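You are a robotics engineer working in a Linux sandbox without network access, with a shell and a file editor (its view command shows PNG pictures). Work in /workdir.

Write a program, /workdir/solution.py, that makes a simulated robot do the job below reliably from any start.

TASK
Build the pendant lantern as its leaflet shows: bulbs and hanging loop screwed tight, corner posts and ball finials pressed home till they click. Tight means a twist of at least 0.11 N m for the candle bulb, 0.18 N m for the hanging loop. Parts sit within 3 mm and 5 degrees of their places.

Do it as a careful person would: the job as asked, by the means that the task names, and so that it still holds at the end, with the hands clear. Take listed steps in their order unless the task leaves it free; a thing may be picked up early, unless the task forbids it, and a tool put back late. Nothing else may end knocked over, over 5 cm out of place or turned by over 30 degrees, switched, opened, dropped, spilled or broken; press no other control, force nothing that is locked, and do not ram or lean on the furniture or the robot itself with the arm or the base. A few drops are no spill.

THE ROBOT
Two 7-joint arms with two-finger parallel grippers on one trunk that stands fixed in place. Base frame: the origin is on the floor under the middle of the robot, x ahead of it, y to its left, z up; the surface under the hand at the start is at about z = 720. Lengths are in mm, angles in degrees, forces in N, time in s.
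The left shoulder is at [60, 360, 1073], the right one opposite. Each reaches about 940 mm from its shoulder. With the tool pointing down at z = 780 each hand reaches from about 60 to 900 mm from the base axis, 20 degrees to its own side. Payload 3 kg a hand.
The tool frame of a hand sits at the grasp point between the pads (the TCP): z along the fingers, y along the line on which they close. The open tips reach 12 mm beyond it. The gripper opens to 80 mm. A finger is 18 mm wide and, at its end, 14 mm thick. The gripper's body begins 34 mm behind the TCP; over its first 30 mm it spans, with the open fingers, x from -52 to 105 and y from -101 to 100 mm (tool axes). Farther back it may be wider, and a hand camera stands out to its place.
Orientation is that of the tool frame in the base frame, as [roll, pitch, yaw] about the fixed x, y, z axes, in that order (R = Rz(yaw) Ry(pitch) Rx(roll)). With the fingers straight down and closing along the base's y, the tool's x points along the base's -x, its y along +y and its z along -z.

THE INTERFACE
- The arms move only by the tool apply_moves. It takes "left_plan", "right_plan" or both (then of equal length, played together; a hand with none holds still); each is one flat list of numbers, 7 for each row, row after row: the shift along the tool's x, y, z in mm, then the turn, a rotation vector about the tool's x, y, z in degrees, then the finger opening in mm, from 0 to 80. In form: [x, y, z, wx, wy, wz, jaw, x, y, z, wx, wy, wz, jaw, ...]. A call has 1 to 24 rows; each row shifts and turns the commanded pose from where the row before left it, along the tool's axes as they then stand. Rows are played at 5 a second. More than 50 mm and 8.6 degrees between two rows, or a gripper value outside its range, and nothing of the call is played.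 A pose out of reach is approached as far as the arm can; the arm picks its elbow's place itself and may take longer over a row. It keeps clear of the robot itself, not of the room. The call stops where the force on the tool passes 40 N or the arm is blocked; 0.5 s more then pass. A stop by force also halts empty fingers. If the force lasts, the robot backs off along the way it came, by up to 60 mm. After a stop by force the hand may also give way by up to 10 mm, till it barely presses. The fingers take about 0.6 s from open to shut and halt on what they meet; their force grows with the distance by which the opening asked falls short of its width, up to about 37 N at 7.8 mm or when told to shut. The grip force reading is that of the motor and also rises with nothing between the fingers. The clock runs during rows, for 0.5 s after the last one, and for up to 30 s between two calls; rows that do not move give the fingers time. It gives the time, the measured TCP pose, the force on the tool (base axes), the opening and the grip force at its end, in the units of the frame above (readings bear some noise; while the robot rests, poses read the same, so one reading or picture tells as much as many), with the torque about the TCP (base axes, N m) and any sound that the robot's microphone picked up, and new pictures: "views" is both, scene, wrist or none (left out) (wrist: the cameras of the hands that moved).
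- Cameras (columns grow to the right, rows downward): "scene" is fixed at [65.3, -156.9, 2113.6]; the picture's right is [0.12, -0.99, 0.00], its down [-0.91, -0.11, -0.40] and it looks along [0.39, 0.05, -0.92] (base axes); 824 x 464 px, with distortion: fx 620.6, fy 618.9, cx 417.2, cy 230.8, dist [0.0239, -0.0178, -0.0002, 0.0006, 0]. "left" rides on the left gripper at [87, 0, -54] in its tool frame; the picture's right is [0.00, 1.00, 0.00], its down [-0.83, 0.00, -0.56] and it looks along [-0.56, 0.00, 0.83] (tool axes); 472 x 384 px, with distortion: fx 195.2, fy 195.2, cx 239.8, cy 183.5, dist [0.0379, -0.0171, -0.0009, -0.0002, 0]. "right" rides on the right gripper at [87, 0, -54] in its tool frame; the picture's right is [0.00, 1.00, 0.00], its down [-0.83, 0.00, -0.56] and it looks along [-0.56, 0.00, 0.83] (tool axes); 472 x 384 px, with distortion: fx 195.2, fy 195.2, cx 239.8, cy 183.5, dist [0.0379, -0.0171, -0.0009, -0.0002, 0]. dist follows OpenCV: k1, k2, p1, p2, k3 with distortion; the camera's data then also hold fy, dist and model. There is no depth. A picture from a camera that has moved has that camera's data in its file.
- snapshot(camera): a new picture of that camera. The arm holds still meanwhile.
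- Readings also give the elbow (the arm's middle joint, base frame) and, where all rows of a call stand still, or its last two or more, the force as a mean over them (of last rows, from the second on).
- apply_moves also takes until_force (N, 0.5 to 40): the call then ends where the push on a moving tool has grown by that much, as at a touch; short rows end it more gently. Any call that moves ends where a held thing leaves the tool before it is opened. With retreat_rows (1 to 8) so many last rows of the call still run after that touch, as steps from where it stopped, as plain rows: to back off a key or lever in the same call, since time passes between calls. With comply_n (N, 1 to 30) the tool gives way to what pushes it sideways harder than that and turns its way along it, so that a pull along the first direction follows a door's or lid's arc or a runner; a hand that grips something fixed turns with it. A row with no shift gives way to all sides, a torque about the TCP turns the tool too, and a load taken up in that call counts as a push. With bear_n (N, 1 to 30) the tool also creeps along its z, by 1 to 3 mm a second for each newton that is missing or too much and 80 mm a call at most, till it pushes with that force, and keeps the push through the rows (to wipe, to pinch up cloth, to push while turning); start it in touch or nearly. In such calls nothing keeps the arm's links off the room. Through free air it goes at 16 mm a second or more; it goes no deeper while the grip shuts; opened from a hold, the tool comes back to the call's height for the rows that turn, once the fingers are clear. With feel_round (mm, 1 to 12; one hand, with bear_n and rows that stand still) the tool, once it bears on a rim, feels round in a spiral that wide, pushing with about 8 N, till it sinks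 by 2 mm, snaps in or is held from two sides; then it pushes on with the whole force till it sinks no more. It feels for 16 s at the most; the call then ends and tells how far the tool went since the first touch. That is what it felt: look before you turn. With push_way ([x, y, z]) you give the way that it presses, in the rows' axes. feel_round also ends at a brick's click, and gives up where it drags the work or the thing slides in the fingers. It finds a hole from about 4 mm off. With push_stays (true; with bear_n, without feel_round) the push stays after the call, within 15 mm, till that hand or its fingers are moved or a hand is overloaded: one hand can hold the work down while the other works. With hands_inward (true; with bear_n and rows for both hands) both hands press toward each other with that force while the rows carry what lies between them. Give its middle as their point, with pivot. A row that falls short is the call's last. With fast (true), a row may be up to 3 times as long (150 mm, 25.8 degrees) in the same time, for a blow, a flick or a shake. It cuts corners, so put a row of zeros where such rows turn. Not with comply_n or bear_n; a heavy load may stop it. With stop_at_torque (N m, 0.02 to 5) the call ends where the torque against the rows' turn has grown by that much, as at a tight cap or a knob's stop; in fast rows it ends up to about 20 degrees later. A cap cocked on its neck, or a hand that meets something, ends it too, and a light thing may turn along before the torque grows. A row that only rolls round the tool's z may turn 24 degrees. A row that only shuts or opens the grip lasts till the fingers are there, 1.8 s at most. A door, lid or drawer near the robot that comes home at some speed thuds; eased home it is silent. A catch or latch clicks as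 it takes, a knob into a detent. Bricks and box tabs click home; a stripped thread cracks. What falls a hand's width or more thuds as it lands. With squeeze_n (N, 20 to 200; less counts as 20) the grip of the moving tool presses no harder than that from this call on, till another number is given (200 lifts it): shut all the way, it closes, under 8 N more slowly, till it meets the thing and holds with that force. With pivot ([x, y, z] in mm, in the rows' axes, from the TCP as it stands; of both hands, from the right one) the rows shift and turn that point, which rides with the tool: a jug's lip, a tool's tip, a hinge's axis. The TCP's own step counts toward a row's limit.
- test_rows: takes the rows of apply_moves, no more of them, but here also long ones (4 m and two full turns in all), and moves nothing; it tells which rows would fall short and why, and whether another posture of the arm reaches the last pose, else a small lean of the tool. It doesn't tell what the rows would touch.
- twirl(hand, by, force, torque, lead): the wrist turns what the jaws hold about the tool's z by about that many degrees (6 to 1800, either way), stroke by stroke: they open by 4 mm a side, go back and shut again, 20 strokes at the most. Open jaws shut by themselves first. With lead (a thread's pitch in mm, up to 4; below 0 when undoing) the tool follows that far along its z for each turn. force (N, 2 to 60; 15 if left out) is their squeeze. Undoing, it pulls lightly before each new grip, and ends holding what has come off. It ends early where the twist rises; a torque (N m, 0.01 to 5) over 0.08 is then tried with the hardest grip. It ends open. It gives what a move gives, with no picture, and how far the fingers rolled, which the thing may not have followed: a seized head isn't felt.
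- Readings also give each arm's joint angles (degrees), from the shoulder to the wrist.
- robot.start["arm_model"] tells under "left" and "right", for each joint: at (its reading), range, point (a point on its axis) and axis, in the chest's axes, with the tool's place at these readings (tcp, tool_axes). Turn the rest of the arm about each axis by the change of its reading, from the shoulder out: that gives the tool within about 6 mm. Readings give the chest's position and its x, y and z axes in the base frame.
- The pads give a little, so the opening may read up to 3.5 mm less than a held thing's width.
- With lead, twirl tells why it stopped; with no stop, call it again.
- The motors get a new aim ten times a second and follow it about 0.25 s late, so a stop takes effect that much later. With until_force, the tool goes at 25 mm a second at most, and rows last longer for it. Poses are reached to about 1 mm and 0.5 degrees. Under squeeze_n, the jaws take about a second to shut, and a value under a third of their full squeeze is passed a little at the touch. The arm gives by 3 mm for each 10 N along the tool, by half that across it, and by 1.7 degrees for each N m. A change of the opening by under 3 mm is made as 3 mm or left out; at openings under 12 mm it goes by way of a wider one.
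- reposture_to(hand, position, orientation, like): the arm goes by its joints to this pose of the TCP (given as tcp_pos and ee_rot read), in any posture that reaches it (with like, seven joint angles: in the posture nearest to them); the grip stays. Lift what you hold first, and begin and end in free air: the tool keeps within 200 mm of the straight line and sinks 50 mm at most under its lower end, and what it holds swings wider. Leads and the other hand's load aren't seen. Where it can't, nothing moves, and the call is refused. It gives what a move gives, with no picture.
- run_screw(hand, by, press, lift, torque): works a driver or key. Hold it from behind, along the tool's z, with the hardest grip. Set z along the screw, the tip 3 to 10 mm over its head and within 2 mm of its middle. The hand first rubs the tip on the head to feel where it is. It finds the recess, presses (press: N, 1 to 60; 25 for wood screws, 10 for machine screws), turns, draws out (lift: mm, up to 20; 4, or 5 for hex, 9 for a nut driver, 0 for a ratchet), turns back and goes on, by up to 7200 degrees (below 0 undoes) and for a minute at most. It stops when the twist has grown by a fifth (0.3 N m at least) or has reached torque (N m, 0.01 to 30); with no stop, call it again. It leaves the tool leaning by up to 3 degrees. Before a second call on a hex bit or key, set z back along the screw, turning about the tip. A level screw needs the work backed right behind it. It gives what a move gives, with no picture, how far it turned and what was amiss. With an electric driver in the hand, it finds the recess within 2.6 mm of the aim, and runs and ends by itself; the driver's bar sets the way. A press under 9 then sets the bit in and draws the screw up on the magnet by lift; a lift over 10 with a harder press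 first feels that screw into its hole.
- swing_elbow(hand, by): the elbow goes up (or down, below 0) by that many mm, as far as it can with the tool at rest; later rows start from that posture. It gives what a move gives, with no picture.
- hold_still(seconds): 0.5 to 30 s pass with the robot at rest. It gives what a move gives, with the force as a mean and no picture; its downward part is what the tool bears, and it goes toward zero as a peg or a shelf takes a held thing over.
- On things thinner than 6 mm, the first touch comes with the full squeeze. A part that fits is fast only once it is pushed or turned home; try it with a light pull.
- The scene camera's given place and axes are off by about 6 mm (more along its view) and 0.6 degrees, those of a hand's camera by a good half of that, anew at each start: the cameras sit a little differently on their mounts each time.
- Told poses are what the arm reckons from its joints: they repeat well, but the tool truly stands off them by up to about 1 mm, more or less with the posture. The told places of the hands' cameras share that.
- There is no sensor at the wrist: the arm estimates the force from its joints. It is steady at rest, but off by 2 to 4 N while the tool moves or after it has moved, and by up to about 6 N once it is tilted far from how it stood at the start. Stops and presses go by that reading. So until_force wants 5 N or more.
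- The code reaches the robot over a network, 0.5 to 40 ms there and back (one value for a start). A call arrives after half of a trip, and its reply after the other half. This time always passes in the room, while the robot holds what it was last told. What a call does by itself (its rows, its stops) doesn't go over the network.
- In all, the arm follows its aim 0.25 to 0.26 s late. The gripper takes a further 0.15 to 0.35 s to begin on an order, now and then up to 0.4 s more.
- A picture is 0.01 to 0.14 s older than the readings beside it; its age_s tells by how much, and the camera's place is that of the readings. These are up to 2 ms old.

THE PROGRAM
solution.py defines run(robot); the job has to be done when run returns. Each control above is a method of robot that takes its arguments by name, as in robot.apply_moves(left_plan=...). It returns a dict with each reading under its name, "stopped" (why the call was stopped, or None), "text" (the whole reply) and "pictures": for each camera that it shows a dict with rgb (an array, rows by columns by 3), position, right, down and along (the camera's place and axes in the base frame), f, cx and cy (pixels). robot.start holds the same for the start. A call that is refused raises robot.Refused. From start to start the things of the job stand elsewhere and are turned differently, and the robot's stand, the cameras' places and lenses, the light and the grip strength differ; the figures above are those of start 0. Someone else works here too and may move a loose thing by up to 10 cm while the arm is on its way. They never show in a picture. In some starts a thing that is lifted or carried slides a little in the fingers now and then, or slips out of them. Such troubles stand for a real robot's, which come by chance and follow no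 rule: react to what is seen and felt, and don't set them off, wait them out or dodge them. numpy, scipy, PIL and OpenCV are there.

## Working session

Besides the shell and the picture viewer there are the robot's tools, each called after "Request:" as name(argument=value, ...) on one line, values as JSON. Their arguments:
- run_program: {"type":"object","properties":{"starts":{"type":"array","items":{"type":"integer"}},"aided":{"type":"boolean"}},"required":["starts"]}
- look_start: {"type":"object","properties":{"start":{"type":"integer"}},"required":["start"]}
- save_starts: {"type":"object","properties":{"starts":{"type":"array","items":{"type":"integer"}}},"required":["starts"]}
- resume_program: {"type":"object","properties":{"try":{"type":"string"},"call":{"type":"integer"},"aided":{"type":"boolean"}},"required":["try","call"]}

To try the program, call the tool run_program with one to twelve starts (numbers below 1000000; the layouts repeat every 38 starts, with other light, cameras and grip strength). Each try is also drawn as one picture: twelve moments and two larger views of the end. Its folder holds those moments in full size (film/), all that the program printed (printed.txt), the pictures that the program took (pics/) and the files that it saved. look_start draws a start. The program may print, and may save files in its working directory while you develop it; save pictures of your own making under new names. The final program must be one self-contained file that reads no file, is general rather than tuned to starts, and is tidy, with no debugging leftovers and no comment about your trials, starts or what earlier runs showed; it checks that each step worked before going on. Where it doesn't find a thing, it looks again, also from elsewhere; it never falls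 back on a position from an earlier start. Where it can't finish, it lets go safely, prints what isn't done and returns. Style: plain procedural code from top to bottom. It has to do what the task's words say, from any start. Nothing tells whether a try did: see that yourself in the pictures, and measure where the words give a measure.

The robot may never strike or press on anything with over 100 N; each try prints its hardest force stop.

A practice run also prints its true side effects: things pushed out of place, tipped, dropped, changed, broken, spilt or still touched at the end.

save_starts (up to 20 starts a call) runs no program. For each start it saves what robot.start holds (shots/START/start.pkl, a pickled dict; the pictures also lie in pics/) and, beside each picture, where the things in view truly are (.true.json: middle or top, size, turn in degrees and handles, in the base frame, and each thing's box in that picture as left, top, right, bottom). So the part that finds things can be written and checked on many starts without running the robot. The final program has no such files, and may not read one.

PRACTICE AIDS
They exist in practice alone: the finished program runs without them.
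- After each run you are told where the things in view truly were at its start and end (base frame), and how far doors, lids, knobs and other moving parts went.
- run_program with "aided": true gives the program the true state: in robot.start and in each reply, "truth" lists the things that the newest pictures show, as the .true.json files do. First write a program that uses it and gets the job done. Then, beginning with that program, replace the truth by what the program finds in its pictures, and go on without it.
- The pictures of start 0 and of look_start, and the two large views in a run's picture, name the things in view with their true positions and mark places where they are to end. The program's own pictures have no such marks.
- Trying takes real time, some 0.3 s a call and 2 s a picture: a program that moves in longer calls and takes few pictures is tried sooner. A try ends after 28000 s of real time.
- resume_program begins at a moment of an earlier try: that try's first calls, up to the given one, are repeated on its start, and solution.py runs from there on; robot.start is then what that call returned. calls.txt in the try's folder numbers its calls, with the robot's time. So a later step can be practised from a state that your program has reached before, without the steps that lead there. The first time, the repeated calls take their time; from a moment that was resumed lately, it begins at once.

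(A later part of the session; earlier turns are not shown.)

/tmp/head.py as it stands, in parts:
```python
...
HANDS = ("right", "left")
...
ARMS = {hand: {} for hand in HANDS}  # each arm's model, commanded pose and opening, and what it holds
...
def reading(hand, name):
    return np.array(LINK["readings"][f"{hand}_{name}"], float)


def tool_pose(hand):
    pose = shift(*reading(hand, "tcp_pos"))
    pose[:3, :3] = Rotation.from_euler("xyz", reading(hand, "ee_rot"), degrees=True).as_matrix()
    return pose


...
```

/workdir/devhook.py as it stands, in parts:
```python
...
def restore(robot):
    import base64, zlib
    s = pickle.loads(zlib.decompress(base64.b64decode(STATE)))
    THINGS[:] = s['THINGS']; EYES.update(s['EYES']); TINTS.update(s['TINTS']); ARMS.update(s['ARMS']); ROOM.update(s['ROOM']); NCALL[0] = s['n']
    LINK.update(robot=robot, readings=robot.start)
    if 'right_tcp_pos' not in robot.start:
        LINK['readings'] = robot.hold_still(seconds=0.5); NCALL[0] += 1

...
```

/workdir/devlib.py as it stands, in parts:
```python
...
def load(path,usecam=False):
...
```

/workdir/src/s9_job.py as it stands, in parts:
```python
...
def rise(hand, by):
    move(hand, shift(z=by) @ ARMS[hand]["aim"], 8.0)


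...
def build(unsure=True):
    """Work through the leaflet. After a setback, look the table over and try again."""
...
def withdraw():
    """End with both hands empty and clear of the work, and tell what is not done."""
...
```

```bash
cd /workdir; cat src/s6_room.py src/s2_build.py
```

```text
# ---------------------------------------------------------------- room to move

THINGS = []  # everything of the kit: kind, pose, and seat (its pose on the base) once it is built in
ROOM = {"edges": np.zeros((1, 3)), "clutter": np.zeros((0, 3))}  # the table's edges, and whatever else stands on it
PALM_BOXES = np.array([[(-24, -103, -62), (24, 103, -34)], [(-32, -103, -150), (32, 103, -55)],
                       [(-52, -19, -85), (-20, 19, -43)], [(25, -7, -112), (62, 7, -78)],
                       [(55, -7, -94), (90, 7, -62)]], float)
PALM_CORNERS = np.array([corner for low_high in PALM_BOXES for corner in itertools.product(*low_high.T)])
CAMERA_BALL = (94.0, 0.0, -63.0), 23.0
SURVEY_Z = TABLE_Z + 320.0  # a hand at this height clears everything on the table


def skin(form, gap=5.0):
    """Points all over a shape's surface."""
    points = [form["corners"], form["creases"][:, :3]]
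    for solid in form["solids"]:
        low, high, planes = solid["corners"].min(0), solid["corners"].max(0), solid["planes"]
        grid = np.array(list(itertools.product(*[np.linspace(a, b, int((b - a) / gap) + 2) for a, b in zip(low, high)])))
        heights = grid @ planes[:, :3].T + planes[:, 3]
        onto = grid - heights.max(1)[:, None] * planes[heights.argmax(1), :3]
        points.append(onto[np.abs(heights.max(1)) < gap / 2])
    points = np.vstack(points)
    return points[np.unique(np.round(points / (0.7 * gap)), axis=0, return_index=True)[1]]


SKINS = {kind: skin(form) for kind, form in SHAPES.items()}


def every(kind):
    return [thing for thing in THINGS if thing["kind"] == kind]


def the(kind):
    if not every(kind):
        raise Setback(f"the {kind} is not to be seen")
    return every(kind)[0]


def besides(*left_out):
    """The things that rest somewhere, but for these."""
    left_out += tuple(ARMS[hand]["load"] for hand in HANDS)
    return [thing for thing in THINGS if not any(thing is other for other in left_out)]


def posed(things):
    return [(SHAPES[thing["kind"]], thing["pose"]) for thing in things]


def middle_of(kind, pose):
    return carry(pose, SHAPES[kind]["middle"])


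def within_table(points):
    """How far points lie inside the table's edge."""
    return -(np.asarray(points)[..., :2] @ ROOM["edges"][:, :2].T + ROOM["edges"][:, 2]).max(-1)


def obstacles(things):
    return np.vstack([ROOM["clutter"]] + [carry(thing["pose"], SKINS[thing["kind"]]) for thing in things])


def box_distance(points, boxes):
    if len(points) == 0:
        return 99.0
    outside = np.maximum(np.maximum(boxes[:, 0] - points[:, None], points[:, None] - boxes[:, 1]), 0)
    return float(np.sqrt((outside * outside).sum(2).min()))


def hand_room(pose, jaw, points):
    """The room that the fingers, palm and camera have among these points, up to 40 mm."""
    local = carry(inverse(pose), points)
    local = local[(np.abs(local - (43, 0, -70)) < (115, 145, 122)).all(1)]
    local[:, 1] = np.abs(local[:, 1])
    fingers = np.array([[(-9, 0, -7), (9, 15, 12)], [(-10, 9, -14), (10, 22, -7)],
                        [(-10, 13, -36), (10, 27, -14)]]) + (0, jaw / 2, 0)
    middle, radius = CAMERA_BALL
    body = min(box_distance(local, PALM_BOXES), np.linalg.norm(local - middle, axis=1).min(initial=99) - radius,
               carry(pose, PALM_CORNERS)[:, 2].min() - TABLE_Z, carry(pose, middle)[2] - radius - TABLE_Z)
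    return min(box_distance(local, fingers), body - 1, 40.0)


def arm_balls(hand, joints):
    """Balls that cover the forearm and wrist, for rows of joint angles: centres and radii."""
    tools, points, axes = arm_frames(hand, joints)
    elbow, wrist, cross = points[:, 3], points[:, 4], axes[:, 5]
    balls = [(tools[:, :3, 3] - back * tools[:, :3, 2], radius) for back, radius in ((135, 47), (190, 52), (250, 55))]
    balls += [(wrist + side * cross, 58) for side in (-75, 0, 75)]
    balls += [(wrist + share * (elbow - wrist) + side * cross, 55) for share in (0.2, 0.4) for side in (-60, 60)]
    balls += [(wrist + share * (elbow - wrist), 85) for share in (0.6, 0.8, 1.0)]
    return np.stack([centre for centre, _ in balls], 1), np.array([radius for _, radius in balls])


def arm_room(hand, joints, tree):
    """The room that the arm has from the table, the other arm's foot and a tree of points, for rows of joint angles."""
    centres, radii = arm_balls(hand, joints)
    nearest = tree.query(centres, distance_upper_bound=140)[0]
    foot = np.linalg.norm(centres[..., :2] - ARMS[other_hand(hand)]["points"][0, :2], axis=-1) - 110
    return (np.min([nearest, foot, centres[..., 2] - TABLE_Z], axis=0) - radii).min(1)


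def load_room(load, pose, points):
    """The room that a held thing has among these points, up to 40 mm."""
    if load is None:
        return 40.0
    form, at = SHAPES[load["kind"]], pose @ load["grip"]
    near = points[(np.abs(points - carry(at, form["middle"])) < form["radius"] + 40).all(1)]
    return min(distance_to(form, at, near).min(initial=40.0), carry(at, form["corners"])[:, 2].min() - TABLE_Z)


def sweep(hand, a, b, speed):
    """The poses of the rows from a to b, turning the way round that the wrist can."""
    start, end = hand_angles(hand, a), hand_angles(hand, b)
    count = int(np.ceil(max(apart(a, b) / speed, np.linalg.norm(end - start) / min(7.5, 0.35 * speed), 1)))
    return [hand_pose(a[:3, 3] + share * (b[:3, 3] - a[:3, 3]), *(start + share * (end - start)))
            for share in np.linspace(0, 1, count + 1)[1:]]


def ways_up(hand, pose, level, clear):
    """Up to two poses at this level to which the hand can rise, straight up if it can."""
    rise = max(level - pose[2, 3], 0)
    inward = -carry(turn(z=bearing(hand, pose[:3, 3])), compass(8)[[0, 1, 7, 2, 6, 3, 5, 4]])
    sides = [np.zeros(3)] + [out * way for out in (45, 110) for way in inward]
    tops = [shift(*(side + rise * UP)) @ pose for side in sides]
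    reached = spare_turn(hand, postures(hand, tops), np.array(tops)) > 2
    return list(itertools.islice((top for top, good in zip(tops, reached) if good and clear(pose, top)), 2))


def routes(hand, start, goal, clear):
    """Ways from start to goal as lists of corners, the low and short ones first."""
    low, high = sorted((start[2, 3], goal[2, 3]))
    yield [goal]
    for level in [*np.arange(low, high - 20, 50), *(high + np.array([0, 25, 55, 90, 130, 180, 240, 310]))]:
        for up, over in itertools.product(*[ways_up(hand, pose, level, clear) for pose in (start, goal)]):
            middle = (up[:3, 3] + over[:3, 3]) / 2
            first, last = hand_angles(hand, up), hand_angles(hand, over)
            yield [up, over, goal]
            yield [up, hand_pose(over[:3, 3], *first), over, goal]
            yield [up, hand_pose(up[:3, 3], *last), over, goal]
            for out in (stretch(hand, middle), 560.0, 680.0, 420.0):
                place = middle + (out - stretch(hand, middle)) * turn(z=bearing(hand, middle))[:3, 0]
                yield [up, hand_pose(place, (first[0] + last[0]) / 2), over, goal]
                yield [up, hand_pose(place, first[0]), hand_pose(place, last[0]), over, goal]


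def find_way(hand, joints, start, goal, onward, jaw, load):
    """The corners of a way that keeps hand, load and arm clear and lets the arm go on to a pose, or None.

    A load keeps away from the table's edges if it can.
    """
    points = obstacles(besides())
    tree, known = cKDTree(points), {}

    def room(pose):
        key = pose.round(2).tobytes()
        if key not in known:
            known[key] = min(hand_room(pose, jaw, points), load_room(load, pose, points))
        return known[key]

    def inland(pose):
        return within_table(middle_of(load["kind"], pose @ load["grip"])) if load else np.inf

    def keeps(measure, poses, wanted, slack, growth):
        limits = [(end[:3, 3], measure(end) - slack) for end in (start, goal)]
        return all(measure(pose) >= min(wanted, *[least + np.linalg.norm((pose[:3, 3] - end) * growth)
                                                  for end, least in limits]) for pose in poses)

    def clear(a, b):
        poses = sweep(hand, a, b, 15.0)
        return keeps(inland, poses, *brink) and keeps(room, poses, margin, 1, 0.01 * margin)

    present = arm_room(hand, joints[None], tree)[0]
    demands = [(18.0, (130, 20, (0.25, 0.25, 0))), (12.0, (130, 25, 0)), (7.0, (-np.inf, 0, 0))]
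    for margin, brink in demands if load else demands[::2]:
        for corners in routes(hand, start, goal, clear):
            if all(clear(a, b) for a, b in zip([start] + corners, corners)):
                rows = [pose for a, b in zip([start] + corners, corners + [onward]) for pose in sweep(hand, a, b, 30.0)]
                angles = follow(hand, joints, rows)
                rooms = arm_room(hand, angles, tree)
                if (spare_turn(hand, angles, np.array(rows))[1:].min() > 0
                        and rooms.min() > min(margin, present - 2, max(rooms[-1] - 2, 0))):
                    return corners
    return None


def go_if_clear(hand, goal, onward):
    """Go to a pose if there is a clear way. Tells whether there was."""
    arm = ARMS[hand]
    jaw = max(arm["jaw"], float(reading(hand, "grip_width")))
    corners = find_way(hand, reading(hand, "joint angles"), arm["aim"], goal, onward, jaw, arm["load"])
    if corners is None:
        return False
    legs = [(a, b) for a, b in zip([arm["aim"]] + corners, corners) if b is goal or not np.allclose(a, b)]
    stopped = play(hand, [pose for a, b in legs for pose in sweep(hand, a, b, 25.0 if arm["load"] else 35.0) + [b]])
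    if stopped or apart(arm["aim"], goal) > 3 or np.linalg.norm(turn_between(arm["aim"], goal)) > 2:
        raise Setback(stopped or f"the {hand} hand fell short")
    return True


def make_way(hand, goal, onward):
    """Go to a pose, if need be with stops at which the elbow is lifted."""
    if go_if_clear(hand, goal, onward):
        return
    points = obstacles(besides())
    stops = [stop for stop in (shift(z=60) @ goal, hand_pose([*goal[:2, 3], SURVEY_Z], hand_angles(hand, goal)[0]))
             if min(hand_room(stop, 80, points), load_room(ARMS[hand]["load"], stop, points)) > 7]
    for stop in [None] + stops + stops[:1]:
        if stop is None or go_if_clear(hand, stop, stop):
            command("swing_elbow", hand=hand, by=300)
            ARMS[hand].update(aim=tool_pose(hand), rests=0)
            if go_if_clear(hand, goal, onward):
                return
    raise Setback(f"there is no clear way for the {hand} hand")


def park(hand):
    """Put a hand well out of the other's way, and bring its arm back into its easy posture."""
    side = np.sign(ARMS[hand]["points"][0, 1])
    pose = hand_pose((380, side * 560, SURVEY_Z + 40), side * 30)
    if apart(ARMS[hand]["aim"], pose) > 30:
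        make_way(hand, pose, pose)
        easy = postures(hand, [pose])[0]
        if np.abs(easy - reading(hand, "joint angles")).max() > 30:
            command("reposture_to", hand=hand, position=pose[:3, 3].tolist(), like=easy.tolist(),
                    orientation=Rotation.from_matrix(pose[:3, :3]).as_euler("xyz", degrees=True).tolist())
            ARMS[hand].update(aim=tool_pose(hand), rests=0)


def travel(hand, goal, onward=None):
    """Go to a pose in free air, in a posture from which the hand can go straight on to onward."""
    park(other_hand(hand))
    make_way(hand, goal, goal if onward is None else onward)

# ---------------------------------------------------------------- shapes

BRASS, BLACK, WHITE, WOOD, GREEN = range(5)
OUTLINE, HOLE = 0, 1


def piece(colour, corners=None, creases=(), limbs=()):
    """A convex solid, with the creases and round flanks that can show as edges in a picture.

    A crease is (point, tangent, the normals of its two faces, sort); a limb is (point on an
    axis, that axis, radius, slope of the radius).
    """
    solids = []
    if corners is not None:
        hull = ConvexHull(np.asarray(corners, float))
        planes = np.unique(np.round(hull.equations, 4), axis=0)
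        solids.append({"corners": hull.points[hull.vertices], "planes": planes, "colour": colour})
    return {"solids": solids,
            "creases": [np.hstack([*crease, colour]) for crease in creases],
            "limbs": [np.hstack([*limb, colour]) for limb in limbs]}


def spread(a, b, gap=3.0):
    """Points about gap apart on the line from a to b, its ends left out."""
    a, b = np.asarray(a, float), np.asarray(b, float)
    count = max(1, round(float(np.linalg.norm(b - a)) / gap))
    return [a + (b - a) * (i + 0.5) / count for i in range(count)]


def compass(count):
    turns = np.arange(count) * 2 * np.pi / count
    return np.column_stack([np.cos(turns), np.sin(turns), np.zeros(count)])


def box(colour, low, high, gap=4.0):
    ends, axes = np.array([low, high], float), np.eye(3)
    creases = []
    for k, i, j in itertools.product(range(3), (0, 1), (0, 1)):
        u, v = (k + 1) % 3, (k + 2) % 3
        line = ends.copy()
        line[:, u], line[:, v] = ends[i, u], ends[j, v]
        creases += [(point, axes[k], axes[u] * (2 * i - 1), axes[v] * (2 * j - 1), OUTLINE)
                    for point in spread(*line, gap)]
    return piece(colour, list(itertools.product(*ends.T)), creases)


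def lathe(colour, profile, x=0.0, y=0.0):
    """A convex round solid from its (height, radius) pairs."""
    profile = np.array(profile, float)
    slopes = np.diff(profile[:, 1]) / np.diff(profile[:, 0])
    corners = [(x, y, z) + r * way for z, r in profile for way in compass(16)]
    limbs = [((x, y, z), UP, r, slope) for a, b, slope in zip(profile, profile[1:], slopes)
             for z, r in spread(a, b, 2.0)]
    creases = [((x, y, z) + r * way, np.cross(UP, way), face * UP, unit(way - slope * UP), OUTLINE)
               for (z, r), slope, face in ((profile[0], slopes[0], -1), (profile[-1], slopes[-1], 1))
               if r > 2 for way in compass(int(12 + 2 * r))]
    return piece(colour, corners, creases, limbs)


def rod(colour, a, b, radius):
    way = unit(np.subtract(b, a))
    across = compass(8)[:, :2] @ np.linalg.svd(way[None])[2][1:]
    return piece(colour, [end + radius * side for end in (a, b) for side in across],
                 limbs=[(point, way, radius, 0.0) for point in spread(a, b)])


def round_hole(colour, x, y, z, radius, face=1):
    return piece(colour, creases=[((x, y, z) + radius * way, np.cross(UP, way), face * UP, -way, HOLE)
                                  for way in compass(int(10 + 2 * radius))])


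def square_hole(colour, x, y, z, half):
    return piece(colour, creases=[
        ((x, y, z) + half * (way + along * np.cross(UP, way)), np.cross(UP, way), UP, -way, HOLE)
        for way in compass(4) for along in (-0.6, -0.2, 0.2, 0.6)])


def shape(*pieces):
    solids = [solid for one in pieces for solid in one["solids"]]
    corners = np.vstack([solid["corners"] for solid in solids])
    middle = (corners.min(0) + corners.max(0)) / 2
    return {"solids": solids, "corners": corners, "middle": middle,
            "radius": np.linalg.norm(corners - middle, axis=1).max(),
            "planes": np.vstack([solid["planes"] for solid in solids]).astype(np.float32),
            "first_planes": np.cumsum([0] + [len(solid["planes"]) for solid in solids[:-1]]),
            "creases": np.array([c for one in pieces for c in one["creases"]]).reshape(-1, 14),
            "limbs": np.array([c for one in pieces for c in one["limbs"]]).reshape(-1, 9)}


def distance_to(form, pose, points):
    """A lower bound of each point's distance from a shape; below zero inside it."""
    local = carry(inverse(pose), points).astype(np.float32)
    heights = form["planes"][:, :3] @ local.T + form["planes"][:, 3:]
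    return np.maximum.reduceat(heights, form["first_planes"], axis=0).min(0)


def hidden_by(form, pose, points, eye, grow):
    """Which points a shape, grown by so much, hides from the eye."""
    sight = points - eye
    to_middle = carry(pose, form["middle"]) - eye
    share = np.clip(sight @ to_middle / (sight * sight).sum(1), 0, 1)
    near = np.linalg.norm(to_middle - share[:, None] * sight, axis=1) < form["radius"] + abs(grow)
    hidden = np.zeros(len(points), bool)
    if near.any():
        back, planes = inverse(pose), form["planes"]
        start = planes[:, :3] @ carry(back, points[near]).T.astype(np.float32) + planes[:, 3:] - grow
        end = (planes[:, :3] @ carry(back, eye) + planes[:, 3] - grow)[:, None].astype(np.float32)
        cross = start / np.where(start == end, 1e-6, start - end)
        enter = np.maximum.reduceat(np.where(start >= end, cross, 0), form["first_planes"], axis=0)
        leave = np.minimum.reduceat(np.where(start < end, cross, 1), form["first_planes"], axis=0)
        hidden[near] = (np.maximum(enter, 0) < np.minimum(leave, 1)).any(0)
    return hidden
```

```bash
cd /workdir; ls -la /tmp/res60.pkl; cat > extra.py <<'EOF'
def run(robot):
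    restore(robot)
    for hand in HANDS:
        ARMS[hand].update(aim=tool_pose(hand), rests=0, load=None, jaw=float(reading(hand, "grip_width")))
    ARMS['right']['jaw'] = 48.0
    rise('right', 45)
    build(False); withdraw()
EOF
./mk.sh /tmp/res60.pkl extra.py; python3 -c "
import pickle;s=pickle.load(open('/tmp/res60.pkl','rb'));print(s['ROOM']['edges']);print([(t['kind'],t['pose'][:3,3].round()) for t in s['THINGS']]);print(s['ARMS']['right']['points'])"; cat src/s7_find.py
```

```text
-rw-r--r-- 1 agent agent 13339901 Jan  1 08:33 /tmp/res60.pkl
[[  -0.   -1. -850.]
 [   1.   -0. -930.]
 [  -1.    0.  240.]
 [  -0.    1. -310.]]
[('base', array([ 514., -143.,  720.])), ('block', array([ 455., -469.,  720.])), ('rack', array([482., 247., 720.])), ('cup', array([ 551., -148.,  742.])), ('cup', array([ 500., -108.,  742.])), ('cup', array([ 492., -172.,  742.])), ('sleeve', array([ 551., -148.,  754.])), ('sleeve', array([ 500., -108.,  754.])), ('sleeve', array([ 492., -172.,  754.])), ('bulb', array([ 551., -148.,  795.])), ('bulb', array([ 500., -108.,  795.])), ('bulb', array([ 492., -172.,  795.])), ('post', array([ 577., -225.,  729.])), ('post', array([596., -80., 729.])), ('post', array([452., -60., 729.])), ('post', array([ 432., -205.,  728.])), ('roof', array([ 514., -143.,  904.])), ('finial', array([ 577., -225.,  914.])), ('finial', array([596., -80., 914.])), ('finial', array([452., -60., 914.])), ('finial', array([ 432., -205.,  914.])), ('collar', array([ 514., -143.,  956.])), ('loop', array([ 514., -143.,  974.]))]
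[[  60.1 -360.  1073. ]
 [  60.1 -360.  1073. ]
 [ -14.6 -363.9 1380. ]
 [  65.  -354.  1399.5]
 [ 438.5 -310.6 1285.9]
 [ 438.5 -310.6 1285.9]
 [ 525.9 -300.8 1178.9]]


# ---------------------------------------------------------------- finding things

KIT = {"base": 1, "roof": 1, "block": 1, "rack": 1, "post": 4, "bulb": 3, "sleeve": 3, "cup": 3, "loop": 1,
       "collar": 1, "finial": 4}
# The height of its foot and its tilt, for each part that can lie on its side.
LYING = {"bulb": (20.6, 97), "finial": (7.8, 86), "loop": (14.8, 103.6), "sleeve": (12, 90), "post": (6, 90)}
CELL = 2.0
EYE_LEEWAY = [4, 4, 4, 0.5, 0.5, 0.5]
ANY_WAY = [4, 4, 4, 12, 12, 12]  # the leeway of a thing that does not rest flat


def lies(pose):
    return bool(abs(pose[2, 2]) < 0.7)


def ways_to_rest(kind):
    """The poses in which a thing can rest on the table, its middle over the origin."""
    poses = [shift(z=LYING[kind][0]) @ turn(y=LYING[kind][1]) @ turn(z=90)] if kind in LYING else []
    poses += [np.eye(4)] if kind not in ("bulb", "post") else []
    return [shift(*-carry(pose, SHAPES[kind]["middle"])[:2], TABLE_Z) @ pose for pose in poses]


def askew(thing):
    """Whether a thing leans or lies on something, so that a grip on it can't be trusted for building."""
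    kind, pose = thing["kind"], thing["pose"]
    if angle(pose[:3, 2], UP) < 8:
        return False
    rest = ways_to_rest(kind)[0]
    return (abs(angle(pose[:3, 2], UP) - angle(rest[:3, 2], UP)) > (18 if kind == "bulb" else 12)
            or middle_of(kind, pose)[2] > middle_of(kind, rest)[2] + 3)


def body(kind):
    """A thing's largest solid."""
    return max(SHAPES[kind]["solids"], key=lambda solid: np.ptp(solid["corners"], axis=0).prod())


def core(kind):
    """Points spread through the inside of a thing, where it has its main colour."""
    form, dice = SHAPES[kind], np.random.default_rng(0)
    points = dice.uniform(form["corners"].min(0), form["corners"].max(0), (3000, 3))
    depths = [(points @ solid["planes"][:, :3].T + solid["planes"][:, 3]).max(1) for solid in form["solids"]
              if solid["colour"] == body(kind)["colour"]]
    return points[np.min(depths, axis=0) < -1][:150]


CORES = {kind: core(kind) for kind in KIT}


def table_grid(cell, z):
    x, y = np.meshgrid(np.arange(160, 1150, cell), np.arange(-850, 700, cell), indexing="ij")
    return np.dstack([x, y, np.full_like(x, z)])


def covered(view, shapes, grow, colour=None):
    return cv2.dilate(paint(view, shapes, colour), cv2.getStructuringElement(cv2.MORPH_ELLIPSE, (2 * grow + 1,) * 2))


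def ballots(view, things):
    """For each pixel beside the hand: its colour shares, or a sixth share where a known thing shows."""
    known = covered(view, posed(things), 2)[..., None]
    hand = covered(view, gripper_at(view["tool"], view["jaw"]), 8)[..., None]
    shares = np.dstack([view["colours"] * (1 - known), known]) * (1 - hand)
    return np.pad(shares[2:-2, 2:-2], ((2, 2), (2, 2), (0, 0)))


def likely_poses(kind, views, things):
    """Where the pictures show an unclaimed patch like this thing: groups of poses, the best place first."""
    if kind == "post":
        yield from ((1, [rack["pose"] @ shift(x, 0, RACK_FLOOR)]) for rack in every("rack") for x in RACK_SLOTS)
    form, papers, found = SHAPES[kind], [ballots(view, things) for view in views], []
    half = int(form["radius"] / CELL) + 8
    for rest in ways_to_rest(kind):
        grid = table_grid(CELL, carry(rest, body(kind)["corners"])[:, 2].mean())
        coarse = [project(view, cv2.resize(grid, None, fx=0.2, fy=0.2)).astype(np.float32) for view in views]
        votes = sum(sample(np.dstack([paper[..., body(kind)["colour"]], paper[..., GREEN], paper[..., :5].sum(2)]),
                           cv2.resize(pixels, grid.shape[1::-1])) for paper, pixels in zip(papers, coarse))
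        own, green, count = cv2.split(votes)
        alike = np.clip((0.7 * own + 0.3 * count - 1.3 * green) / (count + 0.1), 0, 1)
        taken = np.clip((count - 2 * green) / (count + 0.1), 0, 1)
        turns = range(0, 360, 10) if lies(rest) or len(form["solids"]) > 2 or form["radius"] > 60 else [0]
        scores = []
        for degrees in turns:
            inside = np.zeros((2 * half + 1,) * 2, np.uint8)
            for solid in form["solids"]:
                flat = carry(turn(z=degrees) @ rest, solid["corners"])[:, 1::-1] / CELL + half
                cv2.fillConvexPoly(inside, cv2.convexHull(np.round(16 * flat).astype(np.int32)), 1, shift=4)
            around = cv2.dilate(inside, cv2.getStructuringElement(cv2.MORPH_ELLIPSE, (9, 9))) - inside
            scores.append(cv2.filter2D(alike, -1, inside / inside.sum()) - cv2.filter2D(taken, -1, around / around.sum()))
        scores = np.array(scores)
        best = scores.max(0)
        for _ in range(8):
            row, column = np.unravel_index(best.argmax(), best.shape)
            here = scores[:, row, column]
            peaks = (here >= np.roll(here, 1)) & (here >= np.roll(here, -1)) & (here > 0.9 * here.max())
            ways = np.array(turns)[peaks]
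            found.append((here.max(), [shift(*grid[row, column, :2]) @ turn(z=degrees) @ rest for degrees in ways]))
            cv2.circle(best, (int(column), int(row)), half // 2, -1.0, -1)
    yield from sorted((pair for pair in found if pair[0] > 0.15), key=lambda pair: -pair[0])


def best_views(kind, pose, views, others, count):
    """The views that show a thing largest and most of it."""
    points = carry(pose, CORES[kind])
    shares = [in_sight(view, points, others).mean() for view in views]
    worth = [share ** 2 / np.linalg.norm(camera(view)[:3, 3] - points.mean(0)) for view, share in zip(views, shares)]
    return [views[i] for i in np.argsort(worth)[::-1][:count] if shares[i] > 0.3]


def fit_resting(kind, pose, views, others, off=5.0, count=3):
    """Fit a thing that rests somewhere, from a pose that may be so many mm off."""
    views = best_views(kind, pose, views, others, count)
    if not views:
        return pose, 0.0
    form = SHAPES[kind]
    spin = min(np.degrees(off / form["radius"]), 20)
    if lies(pose):
        leeway, axes = [off, off, 0.2, 0, 5 if kind == "bulb" else 0.5, spin], turn(z=heading(pose[:3, 2]))[:3, :3]
    else:
        tip = 1.0 if kind == "post" else 0
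        leeway, axes = [off, off, 0, tip, tip, 3 if kind == "post" else spin], np.eye(3)
    nearest = min(np.linalg.norm(camera(view)[:3, 3] - carry(pose, form["middle"])) for view in views)
    return fit(form, pose, views, leeway, others, np.clip(1.5 * off * views[0]["focal"][0] / nearest, 3, 12), axes)


def traces(kind, view, others):
    """For each pixel: above zero where it has this thing's colour for no other known reason, below zero on the table."""
    colour = body(kind)["colour"]
    own = view["colours"][..., colour] * (1 - covered(view, others, 2, colour))
    trace = (own - 2 * view["colours"][..., GREEN]) * (1 - covered(view, gripper_at(view["tool"], view["jaw"]), 8))
    return np.pad(trace[2:-2, 2:-2], 2)


def likeliest(kind, fits, views, others):
    """That of some (pose, agreement) pairs which best accounts for edges and traces; in doubt the first."""
    marks = [traces(kind, view, others) for view in views]
    covers = [sum((mark * paint(view, [(SHAPES[kind], pose)])).sum() for mark, view in zip(marks, views))
              for pose, _ in fits]
    merits = np.array([agree for _, agree in fits]) + np.array(covers) / max(np.abs(covers).max(), 50)
    merits[0] += 0.02
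    return fits[merits.argmax()]


def fit_either_way(kind, pose, views, others, off=5.0, count=3):
    """Fit a resting thing and, if it lies, see whether it fits better with its ends swapped."""
    views = best_views(kind, pose, views, others, count)
    pose, agree = fit_resting(kind, pose, views, others, off)
    if not lies(pose):
        return pose, agree
    pivot, axis = middle_of(kind, pose), UP
    if kind == "post":
        pivot, axis = carry(pose, body(kind)["corners"].mean(0)), pose[:3, 1]
    swapped = fit_resting(kind, nudged(pose, np.hstack([0, 0, 0, 180 * axis]), pivot), views, others, off)
    return likeliest(kind, [(pose, agree), swapped], views, others)


def missing(kind):
    return KIT[kind] - len(every(kind))


def locate(kind, views, guesses=(), count=3):
    """Add the missing things of this kind to the known ones, as far as the views show them."""
    wanted, others, found = missing(kind), posed(besides()), []
    tries = itertools.chain([(0.6, [pose]) for pose in guesses], likely_poses(kind, views, besides()))
    for score, poses in tries if wanted else []:
        pose, agree = max((fit_either_way(kind, pose, views, others, count=count) for pose in poses),
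                          key=lambda pair: pair[1])
        taken = [thing["pose"] for thing in besides() if thing["kind"] == kind] + [pose for pose, _, _ in found]
        middle = middle_of(kind, pose)
        new = all(np.linalg.norm(middle - middle_of(kind, at)) > 14 for at in taken)
        if new and agree > 0.5 and within_table(middle) > -10:
            found.append((pose, agree, score))
        if sum(agree > 0.65 for _, agree, _ in found) == wanted:
            break
    found.sort(key=lambda one: -one[1] - one[2])
    THINGS.extend({"kind": kind, "pose": pose, "seat": None} for pose, _, _ in found[:wanted])


def map_clutter(views):
    """Find the table's top, and what stands on it besides the kit."""
    cell, papers = 10.0, [ballots(view, besides()) for view in views]

    def votes(z):
        return sum(sample(paper, project(view, table_grid(cell, z))) for paper, view in zip(papers, views))

    def filled(shares):
        return (shares[..., GREEN] < 0.5) & (shares[..., :4].sum(2) >= shares[..., 5])

    def opened(mask, size):
        return cv2.morphologyEx(mask.astype(np.uint8), cv2.MORPH_OPEN, np.ones((size, size))) > 0

    grid, shares = table_grid(cell, TABLE_Z), votes(TABLE_Z + 4)
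    table = cv2.boxPoints(cv2.minAreaRect(grid[opened(shares[..., GREEN] > 0.9, 5)][:, :2].astype(np.float32)))
    ROOM["edges"] = ConvexHull(table).equations
    wall = grid[..., 0] > np.sort(table[:, 0])[2] - 20
    taken = opened(filled(shares) & (within_table(grid) > 15), 3)
    wooden = opened(taken & (shares[..., WOOD] > 0.4 * shares.sum(2)), 2)
    leaflets = taken & ~wall & (cv2.dilate(wooden.astype(np.uint8), np.ones((25, 25))) == 0)
    count = np.cumsum(taken, axis=0)
    depth = cell * (count - np.maximum.accumulate(np.where(taken, 0, count), axis=0))
    taken, points = taken | wall, []
    for height in np.arange(4, 290, cell):  # a leaflet leans back; the rest is as high as the views allow
        above = taken & np.where(leaflets, 1.65 * depth > height, filled(votes(TABLE_Z + height + cell)) | wall)
        points.append(grid[taken & (cv2.erode(above.astype(np.uint8), np.ones((3, 3))) == 0)] + height * UP)
        taken = above
    ROOM["clutter"] = np.vstack(points)


def scan(yaw=0):
    """Pictures of the whole table from above, the cameras looking toward yaw."""
    views = []
    for hand, lanes in zip(HANDS, ((-480, -300, -120), (380, 210, 40))):
        for number, y in enumerate(lanes):
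            for x, lean in ((480, 25), (680, 15))[::(-1) ** number]:
                travel(hand, hand_pose((x, y, SURVEY_Z), yaw, lean))
                if ARMS[hand]["jaw"] < 80:
                    set_jaws(hand, 80)
                views.append(look(hand))
    return views


def close_views(hand, place, yaws):
    """Close pictures of a place from as many of these sides as the arm has room for."""
    views = []
    for yaw in yaws:
        for distance, lean in itertools.product((190, 250, 310), (10, 0, 25)):
            tool = hand_pose((0, 0, 0), easy_yaw(hand, place) + yaw, lean)
            tool[:3, 3] = place - carry(tool @ EYES[hand], distance * UP)
            if strain(hand, [tool], [80], 0, obstacles(besides()))[0] < 6:
                ARMS[hand]["jaw"] = 80.0
                travel(hand, tool)
                views.append(look(hand))
                break
    return views


def nearest_hand(place):
    return min(HANDS, key=lambda hand: stretch(hand, place))


def calibrate(hand, views):
    """Find how a camera truly sits on its hand, by looking at one large part from all round."""
    thing = min((the("base"), the("roof")), key=lambda one: stretch(hand, one["pose"][:3, 3]))
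    form, others, before = SHAPES[thing["kind"]], posed(besides(thing)), EYES[hand]
    close = close_views(hand, carry(thing["pose"], form["middle"]), (-120, -40, 40, 120))
    own = close + [view for view in views if view["hand"] == hand]
    pose, _ = fit(form, thing["pose"], own, [6, 6, 0, 0, 0, 2], others, 12, eye_leeway=EYE_LEEWAY)
    if fit(form, pose, close or own, np.zeros(6), others, 2)[1] < 0.55:
        EYES[hand] = before
        raise Setback(f"the {thing['kind']} is no longer where it was")
    thing["pose"] = pose


def first_survey(views):
    """Find everything on the table, and calibrate both cameras."""
    THINGS.clear()
    locate("base", views, count=1)
    base = the("base")
    for hand, off in zip(HANDS, (5, 0)):
        base["pose"], _ = fit(SHAPES["base"], base["pose"], [view for view in views if view["hand"] == hand],
                              [off, off, 0, 0, 0, off], reach=8, eye_leeway=EYE_LEEWAY)
    for kind in KIT:
        locate(kind, views)
    map_clutter(views)
    for hand in reversed(HANDS):
        calibrate(hand, views)
    take_stock(views)
    parts = besides(*every("rack"), *every("block"))
    ROOM.update(home=the("base")["pose"], backdrops=[cv2.dilate(ballots(view, parts), np.ones((7, 7))) for view in views])


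def move_base(pose):
    """Note where the base stands, and with it all that is built on it."""
    the("base")["pose"] = shift(*pose[:2, 3], TABLE_Z) @ turn(z=heading(pose[:3, 0]))
    for thing in THINGS:
        if thing["seat"] is not None:
            thing["pose"] = the("base")["pose"] @ thing["seat"]


def take_stock(views):
    """Find anew where the base and all loose things are."""
    base = the("base")
    loose = [thing for thing in besides(base) if thing["seat"] is None]
    THINGS[:] = besides(*loose)
    built = besides(base)
    places = ([shift(*(poses[0][:2, 3] - base["pose"][:2, 3])) @ base["pose"] @ turn(z=degrees)
               for degrees in range(-40, 41, 10)] for _, poses in likely_poses("base", views, []))
    for poses in itertools.chain([[base["pose"]]], places):
        pose, agree = max((fit_resting("base", pose, views, [(SHAPES[one["kind"]], pose @ one["seat"]) for one in built], 7)
                           for pose in poses), key=lambda pair: pair[1])
        if agree > 0.55:
            move_base(pose)
            break
    else:
        raise Setback("the base is not to be seen")
    for kind in KIT:
        locate(kind, views, [thing["pose"] for thing in loose if thing["kind"] == kind and not askew(thing)])
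    map_clutter(views)


# ---------------------------------------------------------------- finding a part that has strayed

def clouds(kind, views):
    """The clouds of points that a scan shows newly in this thing's colour, the clearest first."""
    cell = 5.0
    marks = [np.minimum(traces(kind, view, posed(besides())), backdrop[..., body(kind)["colour"]] < 0.2)
             for view, backdrop in zip(views, ROOM["backdrops"])]
    grid = np.stack([table_grid(cell, TABLE_Z + height) for height in np.arange(5, 270, cell)])
    inside, votes = within_table(grid[0]) > 0, np.zeros(grid.shape[:3])
    for level, points in zip(votes, grid):
        for mark, view in zip(marks, views):
            coarse = project(view, cv2.resize(points, None, fx=0.5, fy=0.5)).astype(np.float32)
            level += sample(mark, cv2.resize(coarse, points.shape[1::-1])) * inside
    labels, count = ndimage.label(ndimage.binary_dilation(votes > 1.5))
    weights = ndimage.sum_labels(np.maximum(votes - 1.5, 0) ** 2, labels, np.arange(count) + 1)
    return [grid[(labels == label + 1) & (votes > max(1.5, 0.4 * votes[labels == label + 1].max()))]
            for label in np.argsort(-weights)[:4]]


def poses_over(kind, cloud, views):
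    """Poses near a cloud in which a thing covers its traces in the views, each with how well it does."""
    form, dice, count, tries = SHAPES[kind], np.random.default_rng(0), 24, 60
    marks, tree = [cv2.GaussianBlur(traces(kind, view, posed(besides())), (0, 0), 1) for view in views], cKDTree(cloud)
    places, turns = dice.choice(cloud, count), Rotation.from_quat(dice.normal(size=(count, 4)))
    for step in np.geomspace(1, 0.02, 30):
        noise = dice.normal(size=(tries, count, 6)) * step * np.linspace(0, 1, tries)[:, None, None]
        places = (places + 20 * noise[..., :3]).reshape(-1, 3)
        turns = Rotation.from_rotvec(noise[..., 3:].reshape(-1, 3)) * turns[np.tile(np.arange(count), tries)]
        points = places[:, None] + (CORES[kind] - form["middle"]) @ turns.as_matrix().transpose(0, 2, 1)
        scores = np.mean([sample(mark, project(view, points)).mean(1) for mark, view in zip(marks, views)], axis=0)
        outside, sunk = tree.query(places)[0] - 0.5 * form["radius"], TABLE_Z - points[..., 2].min(1)
        scores -= (np.maximum(outside, 0) + np.maximum(sunk, 0)) / 20
        best = scores.reshape(tries, count).argmax(0) * count + np.arange(count)
        places, turns, scores = places[best], turns[best], scores[best]
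    return [(score, shift(*place) @ turn(*twist) @ shift(*-form["middle"]))
            for score, place, twist in zip(scores, places, turns.as_rotvec(degrees=True))]


def buried(kind, pose):
    """Whether a pose would put a thing inside the wood of the rack or the block."""
    points = carry(pose, CORES[kind])
    return any((distance_to(form, at, points) < -2).mean() > 0.25 for form, at in posed(every("rack") + every("block")))


def identify(kind, cloud, views):
    """Add a thing that rests on or against others at a cloud, if close views show one there."""
    fits = [fit(SHAPES[kind], pose, views, ANY_WAY, posed(besides()), 4)
            for score, pose in poses_over(kind, cloud, views) if score > 0.1]
    fits = [(pose, agree) for pose, agree in fits if agree > 0.55 and not buried(kind, pose)]
    if fits:
        pose = likeliest(kind, fits, views, posed(besides()))[0]
        if lies(pose):
            step = {"post": 90, "roof": 90, "loop": 180}.get(kind, 1)
            pose = pose @ turn(z=step * round((heading(pose[2, :3]) - 90) / step))
        THINGS.append({"kind": kind, "pose": fit_either_way(kind, pose, views, posed(besides()), 8)[0], "seat": None})


def confirmed(thing):
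    """Whether close pictures bear out a thing that was seen from afar."""
    kind, middle = thing["kind"], middle_of(thing["kind"], thing["pose"])
    close = close_views(nearest_hand(middle), middle, (-90, 0, 90))
    return fit_either_way(kind, thing["pose"], close, posed(besides(thing)))[1] > 0.55


def search(kind, views):
    """Look for missing things: closely where a scan shows their colour, and then all over from other sides."""
    for cloud in clouds(kind, views):
        if missing(kind):
            close = close_views(nearest_hand(cloud.mean(0)), cloud.mean(0), (-120, -40, 40, 120))
            if len(close) > 1:
                identify(kind, cloud, close)
    for yaw in (-70, 70):
        if missing(kind):
            known = len(THINGS)
            locate(kind, scan(yaw))
            THINGS[known:] = [thing for thing in THINGS[known:] if confirmed(thing)]
    map_clutter(views)
```

Request:
resume_program(try="043_start60", call=814)

```text
start 60: the program ran to its end; ended at 2057 s after 163 calls; force stops 0; side effects: none; picture: runs/048_start60/film.png
truly, at the start (base frame, mm): lantern base middle [513.0, -143.0, 765.0], turned -98.0 degrees; drip cup middle [634.0, -485.0, 726.0], turned -156.0 degrees; candle sleeve middle [377.0, -399.0, 747.0], turned 34.0 degrees; drip cup middle [322.0, -331.0, 726.0], turned -14.0 degrees; candle sleeve middle [706.0, -255.0, 747.0], turned -77.0 degrees; drip cup middle [285.0, -170.0, 726.0], turned 10.0 degrees; candle sleeve middle [288.0, -395.0, 747.0], turned -176.0 degrees; lantern roof middle [463.0, 86.0, 756.0], turned -91.0 degrees; crown collar middle [562.0, -289.0, 726.0], turned -37.0 degrees; candle bulb middle [612.0, -545.0, 736.0], turned -111.0 degrees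; candle bulb middle [576.0, -383.0, 736.0], turned -154.0 degrees; candle bulb middle [311.0, -241.0, 736.0], turned -39.0 degrees; corner post middle [397.0, 243.0, 825.0], turned -87.0 degrees; ball finial middle [315.0, 185.0, 729.0], turned 10.0 degrees; corner post middle [453.0, 246.0, 825.0], turned -87.0 degrees; ball finial middle [407.0, -298.0, 729.0], turned -25.0 degrees
truly, at the end (base frame, mm): lantern base middle [513.0, -143.0, 765.0], turned -98.0 degrees; drip cup middle [491.0, -172.0, 748.0], turned -149.0 degrees; candle sleeve middle [490.0, -173.0, 781.0], turned 72.0 degrees; drip cup middle [500.0, -109.0, 748.0], turned -7.0 degrees; candle sleeve middle [549.0, -148.0, 781.0], turned -68.0 degrees; drip cup middle [550.0, -148.0, 748.0], turned 2.0 degrees; candle sleeve middle [499.0, -109.0, 781.0], turned -168.0 degrees; lantern roof middle [513.0, -143.0, 939.0], turned -98.0 degrees; crown collar middle [513.0, -143.0, 961.0], turned -1.0 degrees; candle bulb middle [550.0, -148.0, 837.0], turned -43.0 degrees; candle bulb middle [499.0, -109.0, 837.0], turned 153.0 degrees; candle bulb middle [490.0, -172.0, 837.0], turned -148.0 degrees; corner post middle [575.0, -225.0, 826.0], turned -98.0 degrees; ball finial middle [595.0, -80.0, 928.0], turned 71.0 degrees; corner post middle [595.0, -80.0, 826.0], turned -98.0 degrees; ball finial middle [450.0, -61.0, 928.0], turned 80.0 degrees
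Setback: the loop did not stand square on its thread.
The lantern is built.
```

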